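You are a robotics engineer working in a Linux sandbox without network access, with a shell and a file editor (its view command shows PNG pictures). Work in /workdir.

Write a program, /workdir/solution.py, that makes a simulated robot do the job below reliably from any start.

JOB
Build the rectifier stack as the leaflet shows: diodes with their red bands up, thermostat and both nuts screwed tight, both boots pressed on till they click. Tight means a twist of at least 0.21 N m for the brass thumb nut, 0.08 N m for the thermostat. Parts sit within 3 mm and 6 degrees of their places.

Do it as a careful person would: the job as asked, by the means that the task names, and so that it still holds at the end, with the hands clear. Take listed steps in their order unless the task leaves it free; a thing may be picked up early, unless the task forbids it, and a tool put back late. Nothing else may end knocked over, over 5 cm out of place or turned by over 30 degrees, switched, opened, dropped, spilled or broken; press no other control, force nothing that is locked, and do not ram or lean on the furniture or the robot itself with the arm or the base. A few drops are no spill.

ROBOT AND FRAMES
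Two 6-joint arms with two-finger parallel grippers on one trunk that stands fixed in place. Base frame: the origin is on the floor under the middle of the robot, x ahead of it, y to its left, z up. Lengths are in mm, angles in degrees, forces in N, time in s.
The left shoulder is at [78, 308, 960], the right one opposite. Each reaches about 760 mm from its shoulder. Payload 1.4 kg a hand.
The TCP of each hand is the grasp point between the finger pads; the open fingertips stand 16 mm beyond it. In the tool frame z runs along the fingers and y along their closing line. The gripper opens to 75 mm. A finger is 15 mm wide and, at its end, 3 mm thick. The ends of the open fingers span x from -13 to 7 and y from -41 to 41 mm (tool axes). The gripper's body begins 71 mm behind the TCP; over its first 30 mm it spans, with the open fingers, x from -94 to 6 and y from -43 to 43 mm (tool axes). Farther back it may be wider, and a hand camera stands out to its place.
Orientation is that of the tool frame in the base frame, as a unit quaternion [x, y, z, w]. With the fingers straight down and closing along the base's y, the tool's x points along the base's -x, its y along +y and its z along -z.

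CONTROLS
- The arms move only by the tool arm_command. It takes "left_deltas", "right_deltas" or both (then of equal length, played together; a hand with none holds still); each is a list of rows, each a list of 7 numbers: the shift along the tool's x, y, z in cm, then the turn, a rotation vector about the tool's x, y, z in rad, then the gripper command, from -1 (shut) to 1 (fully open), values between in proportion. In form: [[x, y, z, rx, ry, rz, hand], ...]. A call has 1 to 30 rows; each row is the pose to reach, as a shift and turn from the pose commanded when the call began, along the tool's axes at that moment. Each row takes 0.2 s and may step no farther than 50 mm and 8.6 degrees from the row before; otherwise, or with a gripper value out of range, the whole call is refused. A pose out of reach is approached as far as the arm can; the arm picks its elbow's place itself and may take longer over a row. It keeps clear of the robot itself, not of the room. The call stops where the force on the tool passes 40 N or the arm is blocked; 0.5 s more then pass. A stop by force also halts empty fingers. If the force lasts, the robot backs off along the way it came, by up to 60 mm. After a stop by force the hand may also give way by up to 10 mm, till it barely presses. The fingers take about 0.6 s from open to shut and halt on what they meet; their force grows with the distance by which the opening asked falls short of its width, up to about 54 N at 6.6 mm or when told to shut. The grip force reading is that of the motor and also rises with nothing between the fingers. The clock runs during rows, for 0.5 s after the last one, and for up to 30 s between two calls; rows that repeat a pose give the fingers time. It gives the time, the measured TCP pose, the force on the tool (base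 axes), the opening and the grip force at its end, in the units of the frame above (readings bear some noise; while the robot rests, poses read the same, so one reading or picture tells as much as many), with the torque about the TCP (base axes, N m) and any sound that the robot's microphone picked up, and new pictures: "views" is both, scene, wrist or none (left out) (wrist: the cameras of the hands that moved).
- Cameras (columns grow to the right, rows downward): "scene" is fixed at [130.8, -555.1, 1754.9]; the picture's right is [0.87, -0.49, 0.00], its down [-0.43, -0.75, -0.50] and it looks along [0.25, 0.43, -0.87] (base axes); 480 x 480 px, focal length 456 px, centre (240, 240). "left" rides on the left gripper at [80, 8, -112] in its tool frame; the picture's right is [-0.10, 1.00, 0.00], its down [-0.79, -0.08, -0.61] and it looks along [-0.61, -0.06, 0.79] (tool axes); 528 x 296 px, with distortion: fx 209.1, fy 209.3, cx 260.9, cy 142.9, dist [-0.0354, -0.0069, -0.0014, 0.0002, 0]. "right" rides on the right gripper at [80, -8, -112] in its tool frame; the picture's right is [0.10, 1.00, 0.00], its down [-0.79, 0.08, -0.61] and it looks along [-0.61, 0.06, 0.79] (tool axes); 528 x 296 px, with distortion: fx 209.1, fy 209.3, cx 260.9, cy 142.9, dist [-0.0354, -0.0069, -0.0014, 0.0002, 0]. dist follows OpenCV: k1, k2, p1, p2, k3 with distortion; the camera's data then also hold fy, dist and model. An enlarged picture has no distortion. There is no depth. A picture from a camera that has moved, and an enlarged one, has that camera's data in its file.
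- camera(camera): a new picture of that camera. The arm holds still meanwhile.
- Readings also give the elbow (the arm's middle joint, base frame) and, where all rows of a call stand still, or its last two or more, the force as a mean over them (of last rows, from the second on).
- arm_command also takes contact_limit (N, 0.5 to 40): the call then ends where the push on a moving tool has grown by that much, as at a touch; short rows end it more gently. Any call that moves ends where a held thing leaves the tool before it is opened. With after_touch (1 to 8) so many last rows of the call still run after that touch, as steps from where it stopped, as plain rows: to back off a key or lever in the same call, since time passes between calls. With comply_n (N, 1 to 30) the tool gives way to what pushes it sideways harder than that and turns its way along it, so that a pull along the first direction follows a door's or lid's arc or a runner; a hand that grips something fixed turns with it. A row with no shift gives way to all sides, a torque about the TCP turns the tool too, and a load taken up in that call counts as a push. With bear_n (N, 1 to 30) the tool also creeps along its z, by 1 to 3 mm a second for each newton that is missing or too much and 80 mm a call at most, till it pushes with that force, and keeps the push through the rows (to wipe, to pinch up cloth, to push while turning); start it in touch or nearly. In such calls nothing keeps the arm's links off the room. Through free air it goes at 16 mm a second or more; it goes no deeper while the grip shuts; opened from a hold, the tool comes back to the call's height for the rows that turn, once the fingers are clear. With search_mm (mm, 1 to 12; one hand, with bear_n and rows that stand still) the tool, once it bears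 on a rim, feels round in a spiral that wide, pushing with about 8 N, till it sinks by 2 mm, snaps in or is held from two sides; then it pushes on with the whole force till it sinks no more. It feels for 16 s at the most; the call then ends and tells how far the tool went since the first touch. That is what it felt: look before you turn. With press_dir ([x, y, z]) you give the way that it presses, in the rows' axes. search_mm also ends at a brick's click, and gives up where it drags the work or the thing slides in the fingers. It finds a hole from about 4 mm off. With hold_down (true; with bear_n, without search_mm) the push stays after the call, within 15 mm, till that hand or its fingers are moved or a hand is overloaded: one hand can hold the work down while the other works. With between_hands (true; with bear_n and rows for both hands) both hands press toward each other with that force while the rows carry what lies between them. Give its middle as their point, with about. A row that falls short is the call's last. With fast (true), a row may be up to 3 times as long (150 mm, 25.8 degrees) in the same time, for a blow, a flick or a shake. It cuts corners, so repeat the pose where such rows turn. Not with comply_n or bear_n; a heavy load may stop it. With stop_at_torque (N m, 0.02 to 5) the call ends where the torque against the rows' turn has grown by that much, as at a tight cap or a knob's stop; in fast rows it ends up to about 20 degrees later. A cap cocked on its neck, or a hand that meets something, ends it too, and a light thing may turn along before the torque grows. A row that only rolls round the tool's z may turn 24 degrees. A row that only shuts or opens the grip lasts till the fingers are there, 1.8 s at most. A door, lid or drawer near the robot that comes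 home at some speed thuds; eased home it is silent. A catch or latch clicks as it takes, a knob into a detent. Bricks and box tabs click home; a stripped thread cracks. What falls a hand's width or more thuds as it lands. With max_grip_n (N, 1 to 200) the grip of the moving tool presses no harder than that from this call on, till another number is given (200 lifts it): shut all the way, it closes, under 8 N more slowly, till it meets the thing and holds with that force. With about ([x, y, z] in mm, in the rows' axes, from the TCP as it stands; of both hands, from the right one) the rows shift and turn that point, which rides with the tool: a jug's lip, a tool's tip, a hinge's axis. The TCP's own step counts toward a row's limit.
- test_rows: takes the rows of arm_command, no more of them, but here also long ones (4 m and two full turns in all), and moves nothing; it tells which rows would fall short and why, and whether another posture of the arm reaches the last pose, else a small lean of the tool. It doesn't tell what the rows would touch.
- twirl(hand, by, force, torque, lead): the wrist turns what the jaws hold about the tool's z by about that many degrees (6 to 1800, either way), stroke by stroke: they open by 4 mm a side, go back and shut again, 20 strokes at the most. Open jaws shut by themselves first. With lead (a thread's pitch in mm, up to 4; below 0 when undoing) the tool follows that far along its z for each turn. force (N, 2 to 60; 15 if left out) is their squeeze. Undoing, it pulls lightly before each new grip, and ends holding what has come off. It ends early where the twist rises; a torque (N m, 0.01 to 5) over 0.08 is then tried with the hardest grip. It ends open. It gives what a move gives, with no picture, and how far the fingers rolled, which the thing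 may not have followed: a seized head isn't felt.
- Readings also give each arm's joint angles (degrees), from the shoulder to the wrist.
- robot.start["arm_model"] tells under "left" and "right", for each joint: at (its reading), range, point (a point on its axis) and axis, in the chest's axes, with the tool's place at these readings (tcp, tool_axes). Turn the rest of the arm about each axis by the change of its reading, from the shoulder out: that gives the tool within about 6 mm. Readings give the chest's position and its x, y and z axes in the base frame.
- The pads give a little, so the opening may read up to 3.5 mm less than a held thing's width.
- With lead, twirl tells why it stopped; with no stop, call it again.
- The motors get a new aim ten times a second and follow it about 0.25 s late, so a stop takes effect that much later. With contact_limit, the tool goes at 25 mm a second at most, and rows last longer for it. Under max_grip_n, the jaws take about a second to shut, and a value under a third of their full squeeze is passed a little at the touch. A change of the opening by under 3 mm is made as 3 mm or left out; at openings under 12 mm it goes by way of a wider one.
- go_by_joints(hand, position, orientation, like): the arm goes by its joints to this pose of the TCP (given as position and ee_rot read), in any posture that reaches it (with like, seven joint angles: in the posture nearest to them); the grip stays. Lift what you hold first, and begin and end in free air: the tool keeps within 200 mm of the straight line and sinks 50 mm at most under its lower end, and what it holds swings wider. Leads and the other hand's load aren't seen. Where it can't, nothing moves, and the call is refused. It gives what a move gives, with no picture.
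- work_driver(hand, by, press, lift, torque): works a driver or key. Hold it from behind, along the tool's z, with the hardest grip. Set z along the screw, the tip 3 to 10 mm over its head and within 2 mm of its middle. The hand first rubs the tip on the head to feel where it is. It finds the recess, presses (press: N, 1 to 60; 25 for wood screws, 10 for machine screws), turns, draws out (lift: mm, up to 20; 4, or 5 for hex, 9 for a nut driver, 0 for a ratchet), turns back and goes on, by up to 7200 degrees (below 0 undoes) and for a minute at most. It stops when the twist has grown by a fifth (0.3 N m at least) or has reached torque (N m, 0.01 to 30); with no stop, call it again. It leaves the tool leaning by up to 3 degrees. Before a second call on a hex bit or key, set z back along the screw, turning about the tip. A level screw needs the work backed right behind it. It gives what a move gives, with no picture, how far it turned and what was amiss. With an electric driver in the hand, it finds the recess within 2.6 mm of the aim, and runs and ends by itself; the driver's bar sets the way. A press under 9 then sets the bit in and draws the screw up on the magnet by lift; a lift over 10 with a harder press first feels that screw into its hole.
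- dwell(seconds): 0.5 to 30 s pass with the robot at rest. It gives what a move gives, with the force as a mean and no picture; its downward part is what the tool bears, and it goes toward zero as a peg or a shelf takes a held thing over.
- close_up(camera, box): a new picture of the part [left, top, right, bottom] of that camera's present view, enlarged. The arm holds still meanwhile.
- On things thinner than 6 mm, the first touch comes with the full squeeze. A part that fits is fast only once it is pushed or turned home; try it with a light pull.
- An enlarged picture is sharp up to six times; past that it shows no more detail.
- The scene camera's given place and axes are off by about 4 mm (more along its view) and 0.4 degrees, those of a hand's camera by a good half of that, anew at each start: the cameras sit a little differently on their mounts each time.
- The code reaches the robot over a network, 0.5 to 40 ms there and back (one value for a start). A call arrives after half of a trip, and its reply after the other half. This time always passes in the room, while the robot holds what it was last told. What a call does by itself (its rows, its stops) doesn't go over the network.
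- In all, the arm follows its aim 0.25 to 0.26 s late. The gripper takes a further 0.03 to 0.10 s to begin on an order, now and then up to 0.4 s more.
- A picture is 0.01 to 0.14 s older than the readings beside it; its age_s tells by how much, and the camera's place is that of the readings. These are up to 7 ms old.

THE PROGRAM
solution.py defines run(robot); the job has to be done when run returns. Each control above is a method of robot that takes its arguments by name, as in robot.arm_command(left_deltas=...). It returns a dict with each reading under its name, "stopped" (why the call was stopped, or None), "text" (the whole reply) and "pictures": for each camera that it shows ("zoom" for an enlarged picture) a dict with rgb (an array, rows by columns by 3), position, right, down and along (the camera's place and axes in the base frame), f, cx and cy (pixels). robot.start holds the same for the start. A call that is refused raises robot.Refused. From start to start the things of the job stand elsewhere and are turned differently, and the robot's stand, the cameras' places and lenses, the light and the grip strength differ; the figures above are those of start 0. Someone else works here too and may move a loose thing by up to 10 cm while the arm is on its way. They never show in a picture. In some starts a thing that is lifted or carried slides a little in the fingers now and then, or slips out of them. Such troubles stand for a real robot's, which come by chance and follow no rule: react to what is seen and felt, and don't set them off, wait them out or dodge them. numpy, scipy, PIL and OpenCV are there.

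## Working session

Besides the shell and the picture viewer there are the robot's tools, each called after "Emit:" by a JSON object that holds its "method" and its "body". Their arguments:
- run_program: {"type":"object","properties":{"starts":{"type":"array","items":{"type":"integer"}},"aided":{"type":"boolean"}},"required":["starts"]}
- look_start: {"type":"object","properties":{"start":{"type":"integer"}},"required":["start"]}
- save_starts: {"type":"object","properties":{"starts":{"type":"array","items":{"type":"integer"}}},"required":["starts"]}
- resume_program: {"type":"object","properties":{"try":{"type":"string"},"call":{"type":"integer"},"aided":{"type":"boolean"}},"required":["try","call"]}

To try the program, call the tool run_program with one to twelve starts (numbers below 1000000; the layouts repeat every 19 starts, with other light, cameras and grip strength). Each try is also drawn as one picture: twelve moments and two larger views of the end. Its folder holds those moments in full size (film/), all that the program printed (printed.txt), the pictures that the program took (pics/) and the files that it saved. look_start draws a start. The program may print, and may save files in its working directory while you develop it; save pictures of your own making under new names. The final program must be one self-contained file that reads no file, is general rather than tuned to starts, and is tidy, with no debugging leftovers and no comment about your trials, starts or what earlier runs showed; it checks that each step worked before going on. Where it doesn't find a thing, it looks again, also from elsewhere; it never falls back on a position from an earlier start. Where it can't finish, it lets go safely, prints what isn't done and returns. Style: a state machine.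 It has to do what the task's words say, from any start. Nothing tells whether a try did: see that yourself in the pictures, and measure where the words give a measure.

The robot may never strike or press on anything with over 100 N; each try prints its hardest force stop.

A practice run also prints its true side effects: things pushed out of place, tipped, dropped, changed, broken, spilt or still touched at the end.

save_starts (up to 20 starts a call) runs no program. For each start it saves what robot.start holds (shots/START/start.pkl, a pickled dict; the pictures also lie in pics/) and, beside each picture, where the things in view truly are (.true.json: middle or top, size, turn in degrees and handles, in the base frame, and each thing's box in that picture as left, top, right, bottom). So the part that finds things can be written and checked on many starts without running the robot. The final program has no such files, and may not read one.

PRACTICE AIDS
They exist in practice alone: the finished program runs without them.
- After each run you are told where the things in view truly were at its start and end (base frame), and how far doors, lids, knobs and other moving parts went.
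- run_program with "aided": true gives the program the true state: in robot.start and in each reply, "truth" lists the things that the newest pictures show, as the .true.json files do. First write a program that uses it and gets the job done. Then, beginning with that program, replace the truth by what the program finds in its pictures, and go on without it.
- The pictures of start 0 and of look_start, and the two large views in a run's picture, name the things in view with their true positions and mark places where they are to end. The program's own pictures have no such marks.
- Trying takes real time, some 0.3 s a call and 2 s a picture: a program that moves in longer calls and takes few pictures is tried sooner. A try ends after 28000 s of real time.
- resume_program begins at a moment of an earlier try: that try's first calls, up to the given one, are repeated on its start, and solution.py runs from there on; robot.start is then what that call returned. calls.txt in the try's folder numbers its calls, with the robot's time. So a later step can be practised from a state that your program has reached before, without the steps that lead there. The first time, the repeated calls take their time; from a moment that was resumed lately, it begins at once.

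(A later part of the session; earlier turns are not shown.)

```bash
cd /workdir/dev; sed -n 330,570p plan.py
```

```text
    balls = hand_balls(arm.hand, grip.opening)
    if grip.width != 54 and kind in (LOCATOR, COOLER):
        balls = balls[balls[:, 2] < -30]
    return (kind.shape.distance(apply_all(grip.poses, balls[:, :3])) - balls[:, 3]).min(1) > 1.5


def plan_move(scene, arms, thing, goal, lift=HOVER, keep_clear=(), banned=()):
    """The first move of the cheapest way to bring a part to the goal pose, or with no goal out of the way."""
    kind = thing.kind
    options = [(arm, grip) for arm in arms for grip in GRIPS[kind]]
    owner = [(arm, grip, G) for arm, grip in options for G in grip.poses]
    extra = np.concatenate([np.where(fits_part(arm, kind, grip), grip.costs, np.inf) for arm, grip in options])
    aslant = np.array([not grip.builds or kind.radius is None and grip.width < 50 for _, grip, _ in owner])
    carries = np.array([grip.carries for _, grip, _ in owner])

    def costs(poses, rise=HOVER, putting=True, easy_lean=28):
        """Cost by pose, grasp and spin. Fingers that stand beyond the part's underside let go that much higher."""
        frames = (np.array(poses)[:, None] @ spins(kind))[:, None]
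        return np.concatenate([scene.hand_cost(arm, shifted(frames @ grip.poses[:, None], putting * grip.sink * UP),
                                               grip.opening, [thing], rise, easy_lean) for arm, grip in options], 1)

    picks = costs([thing.T], putting=False)[0] + extra[:, None]
    ribs = [rest.T[:3, 1] for rest in scene.of(WASHER_REST) if kind is WASHER and rest.beside(thing.middle) < 0]
    for g, s in np.argwhere(np.isfinite(picks)):
        tool = thing.T @ spins(kind)[s] @ owner[g][2]
        picks[g, s] += 20 * any(0.45 < abs(tool[:3, 1] @ rib) < 0.87 for rib in ribs)
        picks[g, s] += 4 * sum(d < 12 and a < 14 for d, a in (apart(tool, T) for T in banned)) ** 2
    pick = picks.min(1)

    def move(g, target, purpose, cost):
        arm, grip, G = owner[g]
        return Move(arm, grip, thing.T @ spins(kind)[picks[g].argmin()] @ G, target, purpose, cost)

    best = None
    if not np.isfinite(pick).any():
        return best
    if goal is not None:
        finish = np.where(carries, costs([goal], lift, True, 20)[0].min(1) + np.where(aslant, 20, 0), np.inf)
        g = (pick + finish).argmin()
        if np.isfinite(pick[g] + finish[g]):
            best = move(g, goal, 'build', pick[g] + finish[g])
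            if best.cost < 8:
                return best
    poses, prices = relay_poses(scene, thing, keep_clear)
    relays = len(poses)
    if kind.radius is None:
        poses += drag_poses(scene, thing)
    if not poses:
        return best
    table = costs(poses).min(2)
    regrasp = np.where([grip.sink > 0 for _, grip, _ in owner], np.inf, extra)
    prices = np.r_[prices, np.ones(len(poses) - relays)] + 4
    onward = np.zeros(len(poses))
    if goal is not None:
        rest = finish
        for _ in range(3):
            onward = (table + regrasp + rest).min(1)
            rest = np.minimum(finish, np.where(carries, (table + (prices + onward)[:, None])[:relays].min(0, initial=np.inf), np.inf))
    reach = np.min([np.linalg.norm(np.array(poses)[:, :2, 3] - arm_base(arm.hand)[:2], axis=1) for arm in arms], 0)
    onward[relays:] = np.minimum(onward, reach / 5)[relays:]
    total = pick + table + (prices + onward)[:, None]
    total[:relays, ~carries] = np.inf
    p, g = np.unravel_index(total.argmin(), total.shape)
    if np.isfinite(total[p, g]) and (best is None or total[p, g] < best.cost):
        best = move(g, poses[p], 'relay' if p < relays else 'drag', total[p, g])
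    return best


def plan_rake(scene, arms, thing):
    """How to draw a part nearer with a fingertip on its top, or in a hole of it; None if there is no way."""
    if thing.kind.radius:
        spots = [np.r_[thing.middle[:2], thing.corners[:, 2].max() - 0.5]]
    else:
        spots = apply(thing.T, grid((-STUD_X, STUD_X), (0,), thing.kind.shape.boxes[0][5] - 1.5))
    targets, moves = drag_poses(scene, thing), []
    for arm in arms:
        balls = hand_balls(arm.hand, 0)
        for spot in spots:
            out = unit((spot - arm_base(arm.hand)) * (1, 1, 0))
            tools = pose(np.array([tool_rot(np.arctan2(out[1], out[0]) + turn, lean) @ rot_z(roll) for turn in (-0.25, 0, 0.25)
                                   for lean in np.radians(range(20, 76, 3)) for roll in np.radians(range(-100, 101, 10))]))
            low = apply_all(tools, balls[:, :3])[..., 2] - balls[:, 3]
            tools[:, :3, 3] = spot + 3 * out - 16 * tools[:, :3, 2] * (1, 1, 0) - low[:, balls[:, 2] > 12].min(1)[:, None] * UP
            costs = scene.hand_cost(arm, tools, 0, [thing], 25)
            costs[(thing.clearance(apply_all(tools, balls[:, :3])) - balls[:, 3])[:, balls[:, 2] < 0].min(1) < 0] = np.inf
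            tool = tools[costs.argmin()]
            for target in targets:
                shift = target[:3, 3] - thing.T[:3, 3]
                if np.isfinite(costs.min()) and -unit(shift) @ out > 0.7 and np.linalg.norm(shift) < 90:
                    cost = costs.min() + shift @ out / 10 + scene.hand_cost(arm, shifted(tool, shift)[None], 0, [thing], 25)[0] / 4
                    moves.append(Move(arm, FINGERTIP, tool, target, 'rake', cost))
    return min((move for move in moves if np.isfinite(move.cost)), key=lambda move: move.cost, default=None)


def plan_strokes(scene, arms, thing, seated, opening):
    """An arm, a grasp of a screw at its seat, and how many degrees the hand can turn either way from there."""
    grip, best = GRIPS[thing.kind][0], (np.inf, None, None, 0)
    angles = np.arange(0, 360, 5)
    for arm in arms:
        for lean in (10, 0, 20):
            G = min(grip.poses, key=lambda G: apart(G, pose(tool_rot(0, np.radians(lean))))[1])
            tools = np.array([seated @ pose(rot_z(a)) @ G for a in np.radians(angles)])
            costs = np.where(arm.model.slack(tools) > 8, scene.hand_cost(arm, tools, opening, [thing]), np.inf)
            for half in range(4, 16):
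                means = np.mean([np.roll(costs, k) for k in range(-half, half + 1)], 0) + 40 / half + abs(lean - 10) / 10
                if means.min() < best[0]:
                    best = (means.min(), arm, tools[means.argmin()], 5 * half)
    return best[1:]


def plan_press(scene, arms, thing):
    """An arm and the pose in which its shut fingertips touch the top of a part."""
    tools = np.array([thing.T @ pinch(0, 0, thing.kind.height, heading, lean) for heading in range(0, 360, 15) for lean in (0, 10, 20)])
    costs = np.array([scene.hand_cost(arm, shifted(tools, -8 * UP), 0, [thing], HOVER + 8, 8) for arm in arms])
    k, g = np.unravel_index(costs.argmin(), costs.shape)
    return (arms[k], tools[g]) if np.isfinite(costs[k, g]) else (None, None)


# ------------------------------------------------------------------ the job


def seat(x=0.0, y=0.0, z=0.0):
    return pose(None, (x, y, PLATE_Z + z))


def on_studs(kind, z):
    return [(kind, seat(side * STUD_X, 0, z)) for side in (-1, 1)]


NUTS = on_studs(NUT, 49)
STEPS = ([(THERMOSTAT, seat(0, PIN_Y))] + on_studs(SLEEVE, 0) + [(LOWER_BAR, seat()), (LOCATOR, seat(z=4))]
         + [(DIODE, seat(k * DIODE_PITCH, 0, 4)) for k in (0, -1, 1)] + [(UPPER_BAR, seat(z=24)), (COOLER, seat(z=28))]
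         + on_studs(COLLAR, 38) + on_studs(WASHER, 46) + NUTS + NUTS[:1]
         + [(BLUE_BOOT, seat(-TAB_X, POST_Y, 4)), (RED_BOOT, seat(TAB_X, POST_Y, 28))])


def entry_rise(kind, place):
    """How far above its place a part first meets what it goes over or into."""
    if kind is THERMOSTAT:
        return 8.0
    if kind is DIODE:
        return 6.0
    if kind in (BLUE_BOOT, RED_BOOT):
        return POST_TOP - 4
    return STUD_TOP - place[2, 3]


# ---------------------------------------------------------- towing the base

TRAIL = 260.0
BASE_RIM = np.r_[grid(np.linspace(-120, 120, 17), (-70, 70), 0), grid((-120, 120), np.linspace(-55, 55, 8), 0)]


def towed(T, side, shift):
    """The poses of the base while one stud is pulled along a line and the rest trails after it."""
    stud, tail = apply(T, [(side * STUD_X, 0, 0), (side * (STUD_X - TRAIL), 0, 0)])
    count = int(np.linalg.norm(shift) / 15) + 1
    poses = []
    for _ in range(count):
        stud = stud + shift / count
        along = unit(stud - tail)
        tail = stud - TRAIL * along
        poses.append(pose(rot_z(np.arctan2(side * along[1], side * along[0])), stud - STUD_X * along))
    return poses


def far_approaches(scene, arms):
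    """For each part that only a leaning hand gets at: the low balls of the hand in some grasps, and their costs."""
    found = []
    for thing in scene.loose:
        if min(reaches(thing.middle)) < 480:
            continue
        balls, costs = [], []
        for arm in arms:
            for grip in GRIPS[thing.kind]:
                tools = (thing.T @ spins(thing.kind))[:, None] @ grip.poses[fits_part(arm, thing.kind, grip)]
                tools = tools.reshape(-1, 4, 4)
                cost = scene.hand_cost(arm, tools, grip.opening, scene.things) + (0 if grip.carries else 6)
                hand = hand_balls(arm.hand, grip.opening)
                hand = hand[(hand[:, 2] < -30) | (hand[:, 2] > 14)]
                for k in np.flatnonzero(cost < min(cost.min(initial=np.inf) + 5, 20))[::2]:
                    balls.append(np.c_[apply(tools[k], hand[:, :3]), hand[:, 3]])
                    costs.append(cost[k])
        if costs:
            keep = np.linspace(0, len(costs) - 1, min(len(costs), 40)).astype(int)
            found.append((np.array(balls)[keep], np.array(costs)[keep] - min(costs)))
    return found


def reaches(point):
    """How far a point is from each arm's axis."""
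    return [np.linalg.norm((point - arm_base(hand))[:2]) for hand in SIDE]


def site_cost(T, approaches):
    """What speaks against building with the base at pose T."""
    cost = 0.0
    for x, y, weight in ((-STUD_X, 0, 1), (STUD_X, 0, 1), (0, PIN_Y, 0.5), (-TAB_X, POST_Y, 0.3), (TAB_X, POST_Y, 0.3)):
        point = apply(T, [x, y, 0])
        near, far = sorted(reaches(point))
        cost += weight * ((max(near - 455, 0) / 20) ** 2 + (max(far - 500, 0) / 60) ** 2 + (max(250 - point[0], 0) / 15) ** 2)
    for balls, costs in approaches:
        room = (BASE.shape.distance(apply(inv(T), balls[..., :3])) - balls[..., 3]).min(1)
        cost += min((costs + 3 * ramp(room, 25, 10) + 30 * ramp(room, 10, -5)).min(), 30)
    return cost


def plan_tow(scene, arms):
    """The first pull (stud, shift) toward a better site, the poses on the whole way there, and the parts in that way."""
    base = scene.base
    approaches = far_approaches(scene, arms)
    small = [thing for thing in scene.loose if thing.kind.radius and thing.kind not in ON_RESTS]
    middles = np.array([thing.middle * (1, 1, 0) + (TABLE_Z + 20) * UP for thing in small]).reshape(-1, 3)
    sizes = np.array([np.hypot(thing.kind.radius, thing.lying * thing.kind.height / 2) for thing in small])
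    gaps = BASE.shape.distance(apply(inv(base.T), middles)) - sizes
    best = (site_cost(base.T, approaches), None, [], [])
    for shift in grid(np.arange(-200, 1, 20), np.arange(-125, 126, 25), 0):
        for sides in ((1,), (-1,), (1, -1), (-1, 1)):
            if np.linalg.norm(shift) < 30:
                continue
            way = [base.T]
            for side in sides:
                way += towed(way[-1], side, shift + apply(base.T, [side * STUD_X, 0, 0]) - apply(way[-1], [side * STUD_X, 0, 0]))
            rim = apply_all(np.array(way), BASE_RIM).reshape(-1, 3)
            moved = base.beside(rim)
            room = scene.floor_room(rim[moved > 6], small + [base])
            if (room < np.minimum(0.25 * moved[moved > 6], 14)).any():
                continue
            left = BASE.shape.distance(apply_all(np.array([inv(T) for T in way]), middles)) - sizes
            crowded = (left.min(0) < np.minimum(gaps - 4, 16)) | (left[-1] < np.minimum(gaps - 4, 28))
            cost = 1.5 * len(sides) + 2.0 * crowded.sum() + np.linalg.norm(shift) / 200
            if cost < best[0]:
                cost += site_cost(way[-1], approaches)
            if cost < best[0]:
                best = (cost, (sides[0], shift), way, [thing for thing, yes in zip(small, crowded) if yes])
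    return best[1:]
```

```bash
cd /workdir/dev; cat arm.py parts.py
```

```text
# ------------------------------------------------------------------ an arm


class Trouble(Exception):
    """Something went other than planned, and the state at hand can't mend it."""


class Arm:
    """One arm. Its methods take true poses of the fingers."""

    def __init__(self, robot, hand):
        self.robot, self.hand, self.side = robot, hand, SIDE[hand]
        self.model = ArmModel(hand)
        self.reply = robot.start
        self.commanded = self.read()
        self.opening = self.gap
        self.adrift = False
        self.hold = None
        self.lags = []
        self.lens = robot.start['pictures'][hand]
        self.balance = np.ones(3, np.float32)

    def read(self):
        R = Rotation.from_quat(self.reply[self.hand + '_ee_rot']).as_matrix()
        return pose(R, self.reply[self.hand + '_position'])

    @property
    def gap(self):
        return float(self.reply[self.hand + '_finger_gap'])

    @property
    def force(self):
        return np.array(self.reply[self.hand + '_force'], float)

    @property
    def torque(self):
        return np.array(self.reply[self.hand + '_wrist_torque'], float)

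    @property
    def tool(self):
        return self.model.tool(self.read())

    @property
    def aim(self):
        return self.model.tool(self.commanded)

    def play(self, commands, openings=None, **options):
        """One call with these poses (as the motors read them); gives why it stopped, if it did."""
        openings = [self.opening] * len(commands) if openings is None else openings
        back = inv(self.commanded)
        rows = []
        for T, opening in zip(commands, openings):
            D = back @ T
            grip = np.clip(2 * opening / FULL_GAP - 1, -1, 1)
            rows.append([float(v) for v in (*D[:3, 3] / 10, *rotvec(D[:3, :3]), grip)])
        self.reply = self.robot.arm_command(**{self.hand + '_deltas': rows}, **options)
        self.opening = openings[-1]
        stopped, short = self.reply['stopped'], 'out of reach' in self.reply['text']
        if short and max(np.divide(apart(self.read(), commands[-1]), (9, 4))) > 1:
            stopped = stopped or 'the pose is out of reach'
        self.commanded = self.read() if stopped else commands[-1]
        self.adrift |= bool(stopped or short)
        if stopped and 'left the tool' in stopped:
            raise Trouble('a part slipped out of the fingers')
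        return stopped

    def anchor(self):
        """In free air, set the command anew where a call has shifted it by an unknown amount."""
        if self.adrift:
            T = self.read()
            try:
                self.reply = self.robot.go_by_joints(hand=self.hand, position=T[:3, 3].tolist(),
                                                     orientation=Rotation.from_matrix(T[:3, :3]).as_quat().tolist(),
                                                     like=list(self.reply[self.hand + '_joint angles']))
            except self.robot.Refused:
                return
            self.commanded, self.adrift = T, False

    def heard(self, sound):
        return any(line.startswith('heard') and sound in line for line in self.reply['text'].split('\n'))

    def run(self, commands, **options):
        """Play any number of rows, split where they step too far."""
        rows, last = [], self.commanded
        for T in commands:
            d, a = apart(last, T)
            pieces = int(max(np.ceil(d / 48), np.ceil(a / 8.3), 1))
            rows += [blend(last, T, (k + 1) / pieces) for k in range(pieces)]
            last = T
        while rows:
            count = next((k for k, T in enumerate(rows[:30]) if apart(self.commanded, T)[1] > 160), 30)
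            stopped = self.play(rows[:count], **options)
            if stopped:
                return stopped
            rows = rows[count:]
        return None

    def rows(self, tools, step):
        """Commands that pass through the tool poses at an even pace, easing in and out."""
        cost = np.cumsum([0] + [max(d / step, a / min(7.0, step / 2), 1e-6) for d, a in map(apart, tools, tools[1:])])
        n = int(np.ceil(cost[-1]))
        marks = np.linspace(0, 1, n + 1)[1:] if n < 3 else np.r_[0.4, np.linspace(1.2, n - 0.2, n), n + 0.6, n + 1] / (n + 1)
        places = np.minimum(np.interp(marks * cost[-1], cost, np.arange(len(tools))), len(tools) - 1 - 1e-9)
        return [self.model.command(blend(tools[int(k)], tools[int(k) + 1], k % 1)) for k in places]

    def arc(self, tool, count=16):
        """The tool poses on the way to a pose when each joint turns evenly."""
        q0, q1 = solve_arm(self.hand, self.commanded)[0], solve_arm(self.hand, self.model.command(tool))[0]
        return np.array([self.model.tool(arm_chain(self.hand, q)[2]) for q in np.linspace(q0, q1, count)[:-1]] + [tool])

    def swing(self, tool, step=40.0):
        self.anchor()
        return self.run(self.rows(self.arc(tool), step))

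    def line(self, tool, step=20.0, **options):
        """Go straight to a pose."""
        return self.run(self.rows([self.aim, tool], step), **options)

    def rise(self, height, step=12.0):
        """Go straight up, or down for a height below zero."""
        return self.line(shifted(self.aim, height * UP), step)

    def note_lag(self):
        """In free air, note how far the fingers have come to rest from their aim."""
        tool, aim = self.tool, self.aim
        self.lags = self.lags[-3:] + [np.r_[tool[:3, 3] - aim[:3, 3], rotvec(tool[:3, :3] @ aim[:3, :3].T)]]

    def toward(self, tool):
        """The aim that puts the fingers at a pose if they trail it as they have lately."""
        return twist(tool, -np.mean(self.lags, 0), tool[:3, 3])

    def grip(self, opening, **options):
        """Move the fingers and wait for them."""
        self.play([self.commanded] * 3, [opening] * 3, **options)
        return self.gap

    def picture(self, points=None, margin=12.0, grow=1.5):
        """A view enlarged to the given points and a margin (mm) round them; else of all above the gripper."""
        height, width = self.lens['rgb'].shape[:2]
        centre, f = np.array([self.lens['cx'], self.lens['cy']]), self.lens['f']
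        low, high = centre + f * np.array([-0.93, -0.68]), centre + f * np.array([0.93, 0.36])
        if points is not None:
            c = apply(inv(self.model.camera(self.read())), points)
            depth = np.maximum(c[:, 2:], 30)
            xy = np.clip(c[:, :2] / depth, -1.3, 1.3)
            px = centre + f * xy * (1 + self.lens['dist'][0] * (xy ** 2).sum(1, keepdims=True))
            low, high = (np.clip(v, 0, (width, centre[1] + 0.4 * f)) for v in
                         ((px - f * margin / depth).min(0), (px + f * margin / depth).max(0)))
        size = np.array([width, height], float)
        half = size * np.clip(((high - low) / size).max(), 1 / 5.5, 1) / 2
        middle = np.clip((low + high) / 2, half, size - half)
        box = [float(v) for v in (*(middle - half), *(middle + half))]
        shot = self.robot.close_up(camera=self.hand, box=box)['pictures']['zoom']
        u, _, vt = np.linalg.svd(np.c_[shot['right'], shot['down'], shot['along']])
        read = pose(u @ vt, shot['position']) @ inv(self.model.mount)
        view = View(shot, self.model.camera(read))
        view.read, view.arm = read, self
        view.blocked = hand_mask(view, view.T @ self.model.fingers, self.gap, grow)
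        return view


def polar_pose(hand, azimuth, radius, z, lean=0.0, turn=0.0):
    """A tool pose by its bearing (degrees, outward positive) and distance from the arm's axis."""
    a = np.radians(azimuth) * SIDE[hand]
    p = arm_base(hand) + radius * np.array([np.cos(a), np.sin(a), 0])
    return pose(tool_rot(a + np.radians(turn), np.radians(lean)), (p[0], p[1], z))

# --------------------------------------------------------------- the parts
# Each part's frame has its origin at the middle of its underside, z up as it is built in.

PLATE_Z = 45.0
STUD_X = 97.0
STUD_TOP = 110.0
PIN_Y = -53.0
TAB_X, POST_Y, POST_TOP = 56.0, -78.0, 20.0
DIODE_PITCH = 53.0
REST_Z = 12.0
FIN_END, FIN_PITCH = 66.0, 9.923


def circle(r, z, n=8, x=0.0, y=0.0):
    a = (np.arange(n) + 0.5) * 2 * np.pi / n
    return np.c_[x + r * np.cos(a), y + r * np.sin(a), np.full(n, float(z))]


def grid(xs, ys, z):
    return np.array([(x, y, z) for x in xs for y in ys], float)


def base_shape():
    s = Shape().loop(rect(-119.3, 119.3, -69.3, 69.3), PLATE_Z).block(-120, 120, -70, 70, 0, PLATE_Z)
    s.lines += [((x, -70, 0), (x, 70, 0)) for x in (-120, 120)]
    for side in (-1, 1):
        s.drum(side * STUD_X, 0, 4, PLATE_Z, STUD_TOP - 1, rims=(0,)).ring(side * STUD_X, 0, STUD_TOP, 3)
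        s.loop(rect(side * 88 - 10, side * 88 + 10, -63, -43), PLATE_Z)
    return s.drum(0, PIN_Y, 2, PLATE_Z, PLATE_Z + 7.6)


def strip_shape(half, thick):
    s = Shape().block(-113, 113, -half, half, 0, thick)
    return s.ring(-STUD_X, 0, thick, 7.5).ring(STUD_X, 0, thick, 7.5)


def bar_shape(x):
    edge = [(-113, -25), (x - 15, -25), (x - 15, -92), (x + 15, -92), (x + 15, -25), (113, -25), (113, 25), (-113, 25)]
    s = strip_shape(25, 4).slab(edge, 0, 4).block(x - 15, x + 15, -92, -25, 0, 4)
    s.lines += [((x - 15, y, 4), (x + 15, y, 4)) for y in (-34, -56)]
    return s.drum(x, POST_Y, 4, 4, POST_TOP - 1, rims=(0,)).ring(x, POST_Y, POST_TOP, 3.1)


def locator_shape():
    s = strip_shape(27, 6).slab(rect(-113, 113, -27, 27), 0, 6)
    for k in (-1, 0, 1):
        s.ring(k * DIODE_PITCH, 0, 6, 21.5)
    return s


def cooler_shape():
    s = strip_shape(27, 9.8).slab(rect(-113, 113, -27, 27), 0, 9.8).block(-FIN_END, FIN_END, -27, 27, 9.8, 36)
    s.lines += [((x, y, 9.8), (x, y, 36)) for x in (-FIN_END, FIN_END) for y in (-27, 27)]
    s.lines += [((x, -27, 9.8), (x, 27, 9.8)) for x in (-FIN_END, FIN_END)]
    for x in FIN_PITCH * np.arange(14) - FIN_END:
        s.loop(rect(x, x + 3, -27, 27), 36)
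    return s


def tube_shape(radius, height, bore, bevel=0.25):
    return Shape().drum(0, 0, radius, bevel, height - bevel).ring(0, 0, height - bevel, bore).ring(0, 0, bevel, bore)


def diode_shape():
    return Shape().drum(0, 0, 21, 1.2, 19).ring(0, 0, 20, 16.3)


def nut_shape():
    return Shape().drum(0, 0, 14.35, 4.2, 13.8).drum(0, 0, 9, 0, 4.2, rims=(0,)).ring(0, 0, 13.8, 4.35).ring(0, 0, 0, 4.35)


def boot_shape():
    return Shape().drum(0, 0, 9.5, 0, 20).drum(0, 0, 7, 20, 23, rims=(1,)).ring(0, 0, 0, 5.3)


def thermostat_shape():
    return Shape().drum(0, 0, 11, 9, 20).drum(0, 0, 10, 20, 21, rims=(1,)).drum(0, 0, 8.6, 0, 9, rims=(0,)).ring(0, 0, 0, 2.6) \
        .block(-5, 5, -5, 5, 21, 27)


class Look:
    """How a part shows from above in one way of lying: coloured marks, and a halo round them."""

    def __init__(self, marks, halo, rest=None, turns=1, tilt=1.0, lift=1.5):
        self.marks, self.halo = marks, np.asarray(halo, float)
        self.rest = np.eye(4) if rest is None else rest
        self.turns, self.tilt, self.lift = turns, tilt, lift


class Kind:
    """A sort of part. Long parts have no radius."""

    def __init__(self, name, count, shape, height, radius, looks):
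        self.name, self.count, self.shape, self.height, self.radius, self.looks = name, count, shape, height, radius, looks


def raised(z):
    return pose(None, (0, 0, z))


def on_side(radius, height):
    """The pose of a round part that lies with its top toward x."""
    return pose(rot_y(np.pi / 2), (-height / 2, 0, radius))


def flat_looks(marks, halo, rest, turns, tilt, lift):
    """The looks of a flat part on its rest of that height, and on the table."""
    return [Look([(colour, pts + z * UP) for colour, pts in marks], halo + z * UP, raised(z), turns, t, l)
            for z, t, l in ((rest, tilt, lift), (0, 2, 1.5))]


def strip_halo(z):
    return np.r_[grid((-95, -30, 0, 30, 95), (-39, 39), z), grid((-126, 126), (-14, 14), z)]


def bar_kind(name, x, band):
    marks = [('copper', grid(np.linspace(-105, 105, 7), (-17, 17), 4)), ('copper', grid((x - 8, x + 8), (-65, -86), 4)),
             (band, grid((x - 7, x + 7), (-42, -50), 4))]
    return Kind(name, 1, bar_shape(x), 4, None, flat_looks(marks, strip_halo(4), 10, 60, 7, 6))


def boot_kind(colour):
    lying = Look([(colour, grid((-7, 0, 7), (-4, 4), 12))], circle(21, 9, 12), on_side(9.5, 23), 8)
    upright = Look([(colour, circle(4, 22, 6))], circle(19, 18, 12))
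    return Kind(colour + ' boot', 1, boot_shape(), 23, 9.5, [lying, upright])


BASE = Kind('lower heat sink', 1, base_shape(), PLATE_Z, None, [Look(
    [('grey', grid(np.linspace(-105, 105, 6), (-25, 15, 55), PLATE_Z)), ('grey', grid((-50, -17, 17, 50), (-55,), PLATE_Z))],
    np.r_[grid((-90, -30, 30, 90), (-92, 92), PLATE_Z), grid((-142, 142), (-45, 0, 45), PLATE_Z)], None, 48)])
LOWER_BAR = bar_kind('lower bar', -TAB_X, 'blue')
UPPER_BAR = bar_kind('upper bar', TAB_X, 'red')
LOCATOR = Kind('locator', 1, locator_shape(), 6, None, flat_looks(
    [('red', grid((-106, -84, -27, 27, 84, 106), (-19, 19), 6))], strip_halo(6), REST_Z, 60, 3, 5))
COOLER = Kind('upper heat sink', 1, cooler_shape(), 36, None, [Look(
    [('black', grid((-55, -18, 18, 55), (-18, 0, 18), 30)), ('black', grid((-106, -84, 84, 106), (-17, 17), 8))],
    np.r_[grid((-45, 0, 45), (-62, 62), 18), grid((-100, 100), (-41, 41), 8), grid((-127, 127), (-14, 14), 8)], None, 60)])
DIODE = Kind('diode', 3, diode_shape(), 20, 21, [Look(
    [('red', circle(18, 20, 12)), ('pale', circle(8, 20))], circle(33, 20, 12))])
SLEEVE = Kind('sleeve', 2, tube_shape(7, 36, 4.4), 36, 7, [
    Look([('white', circle(5.4, 36)), ('pale', np.r_[circle(2, 14, 3), circle(2, 26, 3)])], circle(15, 36, 12)),
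    Look([('white', grid((-13, -4, 4, 13), (-2, 2), 12))], np.r_[grid((-12, 0, 12), (-14, 14), 8), grid((-26, 26), (0,), 8)],
         on_side(7, 36), 16)])
COLLAR = Kind('collar', 2, tube_shape(14, 8, 4.5), 8, 14, [Look([('purple', circle(9.5, 8))], circle(23, 8, 12))])
WASHER = Kind('washer', 2, tube_shape(12, 3, 5.1, 0), 3, 12, flat_looks([('slate', circle(8.5, 3))], circle(19, 3, 12), REST_Z, 1, 2, 2))
NUT = Kind('nut', 2, nut_shape(), 14, 14.5, [Look([('brass', circle(9.5, 14))], circle(24, 14, 12))])
THERMOSTAT = Kind('thermostat', 1, thermostat_shape(), 20, 11, [
    Look([('orange', grid((2, 7), (-6, 0, 6), 14))], circle(24, 10, 12), on_side(11, 20), 12, 6),
    Look([('orange', circle(7, 18))], circle(21, 18, 12))])
WASHER_REST = Kind('washer rest', 1, Shape().block(-45, 45, -16, 16, 0, 4).block(-32, -19, -21, 21, 0, 11).block(19, 32, -21, 21, 0, 11),
                   11, None, [])
BLUE_BOOT, RED_BOOT = boot_kind('blue'), boot_kind('red')
LOOSE_KINDS = (LOWER_BAR, UPPER_BAR, LOCATOR, COOLER, DIODE, COLLAR, NUT, THERMOSTAT, BLUE_BOOT, RED_BOOT, WASHER, SLEEVE)
```

```bash
cd /workdir/dev; cat find.py
```

```text
# ------------------------------------------------------------ finding parts

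MAP_LOW, MAP_HIGH, MAP_CELL = np.array([140.0, -860.0]), np.array([900.0, 860.0]), 4.0


def colour_map(view, colour):
    """How well each pixel has the named colour, from 0 to 1."""
    if colour not in view.colours:
        if 'hsv' not in view.colours:
            view.colours['hsv'] = cv2.split(cv2.cvtColor(view.smooth * view.arm.balance / 255, cv2.COLOR_RGB2HSV))
        h, s, v = view.colours['hsv']

        def hue(middle, half, fade=5):
            return ramp(np.abs((h - middle + 180) % 360 - 180), half + fade, half)

        def white():
            size = int(view.f / 12) | 1
            low = v * (1 - s)
            return ramp(s, 0.34, 0.22) * ramp(cv2.morphologyEx(low, cv2.MORPH_TOPHAT, np.ones((size, size))), 0.07, 0.25)

        view.colours[colour] = {
            'green': lambda: hue(140, 25, 20) * ramp(s, 0.1, 0.25),
            'red': lambda: hue(1, 11) * ramp(s, 0.2, 0.36),
            'copper': lambda: np.maximum(hue(26, 9) * ramp(s, 0.4, 0.55), hue(42, 22) * ramp(v, 0.88, 0.96)),
            'orange': lambda: hue(25, 10) * ramp(s, 0.55, 0.68),
            'brass': lambda: hue(50, 13) * ramp(s + ramp(v, 0.85, 1) * 0.25, 0.25, 0.4),
            'blue': lambda: hue(222, 15, 10) * ramp(s, 0.35, 0.48),
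            'purple': lambda: hue(273, 18, 10) * ramp(s, 0.18, 0.32),
            'slate': lambda: hue(228, 25, 25) * ramp(s, 0.04, 0.12) * ramp(s, 0.55, 0.42),
            'grey': lambda: ramp(s, 0.24, 0.14) * ramp(v, 0.25, 0.38),
            'pale': lambda: ramp(s, 0.36, 0.22) * ramp(v, 0.15, 0.28),
            'black': lambda: ramp(v, 0.42, 0.28) * ramp(v * s, 0.12, 0.07),
            'mat': lambda: np.maximum(colour_map(view, 'green'), ramp(v, 0.62, 0.72) * ramp(s, 0.3, 0.2)),
            'white': white,
        }[colour]().astype(np.float32)
    return view.colours[colour]


class Chart:
    """A map from above of the table, or of a floor higher up, made of some views."""

    def __init__(self, views, low, high, cell, others=(), floor=TABLE_Z):
        self.views, self.low, self.cell, self.floor = views, np.asarray(low, float), cell, floor
        self.size = tuple(int(n) for n in np.ceil((np.asarray(high) - self.low) / cell))
        self.layers = {}
        coarse = (self.size[0] // 3 + 1, self.size[1] // 3 + 1)
        xs, ys = ((np.arange(n) + 0.5) * full / n * cell for n, full in zip(coarse, self.size))
        pts = np.stack([*np.meshgrid(xs + low[0], ys + low[1]), np.full(coarse[::-1], floor + 12)], -1).reshape(-1, 3)
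        self.weights = []
        for view in views:
            ray = pts - view.eye
            distance = np.linalg.norm(ray, axis=1)
            weight = (-ray[:, 2] / distance) ** 3 * (min(view.f, 400) / distance) ** 2
            for shape, T in others:
                weight[shape.hides(apply(inv(T), view.eye), apply(inv(T), pts), 3.0)] = 0
            self.weights.append(cv2.resize(weight.reshape(coarse[::-1]).astype(np.float32), self.size))

    def warp(self, view, image, z):
        K = np.array([[view.f, 0, view.centre[0]], [0, view.f, view.centre[1]], [0, 0, 1]])
        H = K @ view.T[:3, :3].T @ np.c_[(self.cell, 0, 0), (0, self.cell, 0), np.r_[self.low, self.floor + z] - view.eye]
        front = H[2, 0] * np.arange(self.size[0]) + H[2, 1] * np.arange(self.size[1])[:, None] + H[2, 2] > 30
        return cv2.warpPerspective(image, H, self.size, flags=cv2.INTER_LINEAR | cv2.WARP_INVERSE_MAP) * front

    def layer(self, colour, z):
        """The share of the views that show the colour at that height; None gives their total weight."""
        key = (colour, 4 * round(z / 4))
        if key not in self.layers:
            total = np.zeros(self.size[::-1], np.float32)
            for view, weight in zip(self.views, self.weights):
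                clear = (~view.blocked).astype(np.float32)
                total += weight * self.warp(view, clear * colour_map(view, colour) if colour else clear, key[1])
            self.layers[key] = total if colour is None else total / (self.layer(None, z) + 1e-3)
        return self.layers[key]

    def share(self, colour, marks):
        """For each cell, the mean of the colour over the marks laid out from that cell."""
        pad = int(np.abs(marks[:, :2]).max() / self.cell) + 2
        total, padded = 0, {}
        for x, y, z in marks:
            if z not in padded:
                padded[z] = np.pad(self.layer(colour, z), pad)
            i, j = pad + round(y / self.cell), pad + round(x / self.cell)
            total = total + padded[z][i:i + self.size[1], j:j + self.size[0]]
        return total / len(marks)

    def candidates(self, look, count):
        """Where on the table the look matches best: (score, pose of the look's frame)."""
        best, best_turn = np.zeros(self.size[::-1], np.float32), np.zeros(self.size[::-1])
        for turn in np.arange(look.turns) * 2 * np.pi / look.turns:
            R = rot_z(turn).T
            score = look_score(look, lambda colour, marks: self.share(colour, marks @ R), self.floor)
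            best_turn[score > best] = turn
            best = np.maximum(best, score)
        best = cv2.GaussianBlur(best, (0, 0), 0.8)
        span = int(0.8 * np.linalg.norm(look.halo[:, :2], axis=1).min() / self.cell)
        tops = np.argwhere((best >= cv2.dilate(best, np.ones((2 * span + 1,) * 2))) & (best > 0.1))
        tops = tops[np.argsort(-best[tops[:, 0], tops[:, 1]])[:count]]
        return [(best[i, j], pose(rot_z(best_turn[i, j]), np.r_[self.low + self.cell * np.array([j, i]), self.floor]))
                for i, j in tops]


def look_score(look, share, floor):
    """A look's match from 0 to 1, given a measure of each colour over marks."""
    core = sum(np.sqrt(share(colour, marks) + 1e-4) for colour, marks in look.marks) / len(look.marks)
    ground = 0.5 + 0.5 * share('green', look.halo) if floor < TABLE_Z + 25 else 0.9
    return core ** 2 * (1 - share(look.marks[0][0], look.halo)) * ground


class Thing:
    """One part and where it is taken to be."""

    def __init__(self, kind, T, quality=0.0):
        self.kind, self.T, self.quality = kind, T, quality
        self.built, self.place = False, None

    @property
    def lying(self):
        return self.T[2, 2] < 0.7

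    @property
    def middle(self):
        return apply(self.T, [0, 0, self.kind.height / 2])

    @property
    def look(self):
        return min(self.kind.looks, key=lambda look: abs(look.rest[2, 2] - self.T[2, 2]))

    @property
    def corners(self):
        return apply(self.T, np.vstack(self.kind.shape.hulls()))

    def beside(self, pts):
        """How far points are from the part as seen from above."""
        if self.kind.radius:
            size = np.hypot(self.kind.radius, self.kind.height / 2) if self.lying else self.kind.radius
            return np.linalg.norm(pts[..., :2] - self.middle[:2], axis=-1) - size
        local = apply(inv(self.T), pts * (1, 1, 0) + self.T[2, 3] * UP)
        return self.kind.shape.distance(local * (1, 1, 0) + 2 * UP)

    def clearance(self, pts):
        """How far points are from the part and from the space under it."""
        local = apply(inv(self.T), pts)
        if self.kind.radius is None:
            local[..., 2] = np.maximum(local[..., 2], 2)
        return self.kind.shape.distance(local)


def settled(kind, T):
    """The same pose with a round part's spin taken out."""
    if kind.radius is None:
        return T
    axis = T[:3, 2]
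    x = np.array([1.0, 0, 0]) if abs(axis[2]) > 0.7 else -UP
    x = unit(x - axis * (x @ axis))
    return pose(np.c_[x, np.cross(axis, x), axis], T[:3, 3])


def rested(kind, T, eye):
    """A fitted pose slid along the line of sight, of which a picture tells least, onto what the part lies on."""
    low = Thing(kind, T).corners[:, 2].min() - TABLE_Z
    drop = min((low - floor for floor in (0, PLATE_Z) + (REST_Z,) * (kind is WASHER)), key=abs)
    if abs(drop) > 5 or kind.radius is None and low > 0:
        return settled(kind, T)
    ray = T[:3, 3] - eye
    return settled(kind, shifted(T, -drop * ray / ray[2]))


def colour_score(views, look, T, others=()):
    """How well the views show the look's colours on a part at pose T."""
    frame = T @ inv(look.rest)

    def share(colour, marks):
        pts, values = apply(frame, marks), [0.4]
        for view in views:
            ok = view.shows(pts) & ~hidden(view, pts, others)
            values += list(view.sample(view.project(pts)[0], colour_map(view, colour))[ok])
        return np.average(values, weights=[0.5] + [1] * (len(values) - 1))

    return look_score(look, share, frame[2, 3])


def covered(view, shape, T):
    """The pixels that a shape's solids cover."""
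    cover = np.zeros((view.height, view.width), np.uint8)
    for hull in shape.hulls():
        px, depth = view.project(apply(T, hull))
        if depth.min() > 15:
            cv2.fillConvexPoly(cover, cv2.convexHull(np.clip(16 * px, -1e5, 1e5).round().astype(np.int32)), 1, shift=4)
    return cover > 0


def locate_part(views, kind, guess, sigma, pivot=None, others=(), reach=25, **options):
    """Like locate. One fin looks like the next, so the upper heat sink is then tried whole fins farther."""
    fit = locate(views, kind.shape, guess, sigma, pivot, others, reach, **options)
    if kind is not COOLER or fit.share < 0.3:
        return fit

    def worth(f):
        black = sum((colour_map(view, 'black') - 0.5)[covered(view, kind.shape, f.T) & ~view.blocked].sum() for view in views)
        return (f.share - 0.4) * f.count + black / 5

    fits = [refine(views, kind.shape, fit.T @ pose(None, (k * FIN_PITCH, 0, 0)), (1, 1, 1, 1, 1, 1), fit.pivot, others, reaches=(2, 2))
            for k in range(-2, 3)]
    return max(fits, key=worth)


def best_views(views, pts, others, count):
    """The views that show the points largest and from above."""
    def worth(view):
        ray = pts.mean(0) - view.eye
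        seen = (view.shows(pts) & ~hidden(view, pts, others)).mean()
        return seen ** 2 * view.f / np.linalg.norm(ray) * np.sqrt(max(-unit(ray)[2], 0))

    ranked = sorted(((worth(view), k) for k, view in enumerate(views)), reverse=True)
    return [views[k] for w, k in ranked[:count] if w > 0.3 * ranked[0][0]]


def fit_thing(views, kind, look, frame, others, shift=5.0, turns=(0,)):
    """Fit a part that rests near `frame` in the look's way, from each of the turns about the vertical."""
    pts = apply(frame, np.vstack([look.halo * (0.7, 0.7, 1)] + [marks for _, marks in look.marks]))
    views = best_views(views, pts, others, 4)
    if not views:
        return None
    pivot = apply(frame @ look.rest, [0, 0, kind.height / 2])
    spin = 15 if look.rest[2, 2] < 0.5 else 4
    sigma = [shift, shift, look.lift + 1, look.tilt, look.tilt, spin]
    reach = int(np.clip(1.6 * shift * views[0].f / np.linalg.norm(pivot - views[0].eye), 4, 60))
    fits = [locate_part(views, kind, frame @ pose(rot_z(np.radians(turn))) @ look.rest, sigma, pivot, others, reach, tries=2)
            for turn in turns]
    fit = max(fits, key=lambda f: f.merit)
    T = rested(kind, fit.T, views[0].eye)
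    return Thing(kind, T, np.sqrt(max(fit.merit, 0) * colour_score(views, look, T, others)))


def overlaps(thing, others):
    inner = thing.middle + np.r_[circle(0.5 * (thing.kind.radius or 20), 0, 4), [[0, 0, 0]]]
    for other in others:
        if other.kind is WASHER_REST or thing.middle[2] > max(other.middle[2] + other.kind.height / 2, TABLE_Z + 40):
            continue
        pts = np.c_[inner[:, :2], np.full(len(inner), other.middle[2])]
        reach = 2 if thing.kind.radius and other.kind.radius else 0.6 * max(other.kind.height, 12)
        if (other.clearance(pts) < reach).mean() > 0.5:
            return True
    return False


def find_things(views, wanted, known, low, high, floor=TABLE_Z):
    """Find the wanted parts ({kind: how many}) that rest on a floor between two corners, beside the known ones."""
    found, charts = [], {}
    tall = [(thing.kind.shape, thing.T) for thing in known if thing.kind is BASE or thing.built]
    for long_parts in (True, False):
        options = []
        for kind, count in wanted.items():
            if count == 0 or (kind.radius is None) != long_parts:
                continue
            if long_parts not in charts:
                charts[long_parts] = Chart(views, low, high, 4 if long_parts else 2.5, tall, floor)
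            for look in kind.looks:
                tried = 0
                for score, frame in charts[long_parts].candidates(look, 12):
                    if score < 0.2 or tried > count + 1 or overlaps(Thing(kind, frame @ look.rest), known + found):
                        continue
                    tried += 1
                    turns = (0, 60, 120, 180, 240, 300) if look.rest[2, 2] < 0.5 else (0,)
                    options.append(fit_thing(views, kind, look, frame, tall, turns=turns))
        for thing in sorted(filter(None, options), key=lambda thing: -thing.quality):
            have = sum(other.kind is thing.kind for other in found)
            if thing.quality > 0.42 and have < wanted[thing.kind] and not overlaps(thing, known + found):
                found.append(thing)
    return found


def levelled(T, point=(0, 0, PLATE_Z)):
    """The base's pose stood flat on the table, with one of its points kept in place as seen from above."""
    R = rot_z(np.arctan2(T[1, 0], T[0, 0]))
    return pose(R, np.r_[(apply(T, point) - R @ point)[:2], TABLE_Z])


def find_base(views, others=()):
    """The base's pose from views of the table, which may be some centimetres off; None if it doesn't show."""
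    chart, best = Chart(views, MAP_LOW, MAP_HIGH, 6), (0.42, None)
    labels = (('blue', circle(8, PLATE_Z, 8, -88, -53)), ('red', circle(8, PLATE_Z, 8, 88, -53)))
    for _, frame in chart.candidates(BASE.looks[0], 3):
        for view in best_views(views, apply(frame, BASE.looks[0].halo), (), 3):
            for T in (frame, frame @ pose(rot_z(np.pi))):
                top = apply(T, [0, 0, PLATE_Z])
                reach = 40 * view.f / np.linalg.norm(top - view.eye)
                fit = locate([view], BASE.shape, T, (25, 25, 15, 4, 4, 6), top, others, reach, (-12, -6, 0, 6, 12))
                seen = np.mean([view.sample(view.project(apply(fit.T, pts))[0], colour_map(view, colour)).mean()
                                for colour, pts in labels])
                best = max(best, (fit.merit * (0.6 + 0.4 * seen), fit.T), key=lambda entry: entry[0])
        if best[0] > 0.55:
            break
    return None if best[1] is None else levelled(best[1])


def white_balance(views, base):
    """The gains that make the base's bare top grey."""
    pts = apply(base, grid((-60, -20, 20, 60), (-25, 15, 55), PLATE_Z))
    colours = np.vstack([view.sample(view.project(pts)[0])[view.shows(pts)] for view in views])
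    colours = colours[colours.max(1) < 240] + 1
    if len(colours) < 5:
        return np.ones(3, np.float32)
    return (1 / np.median(colours / colours.mean(1, keepdims=True), 0)).astype(np.float32)
```

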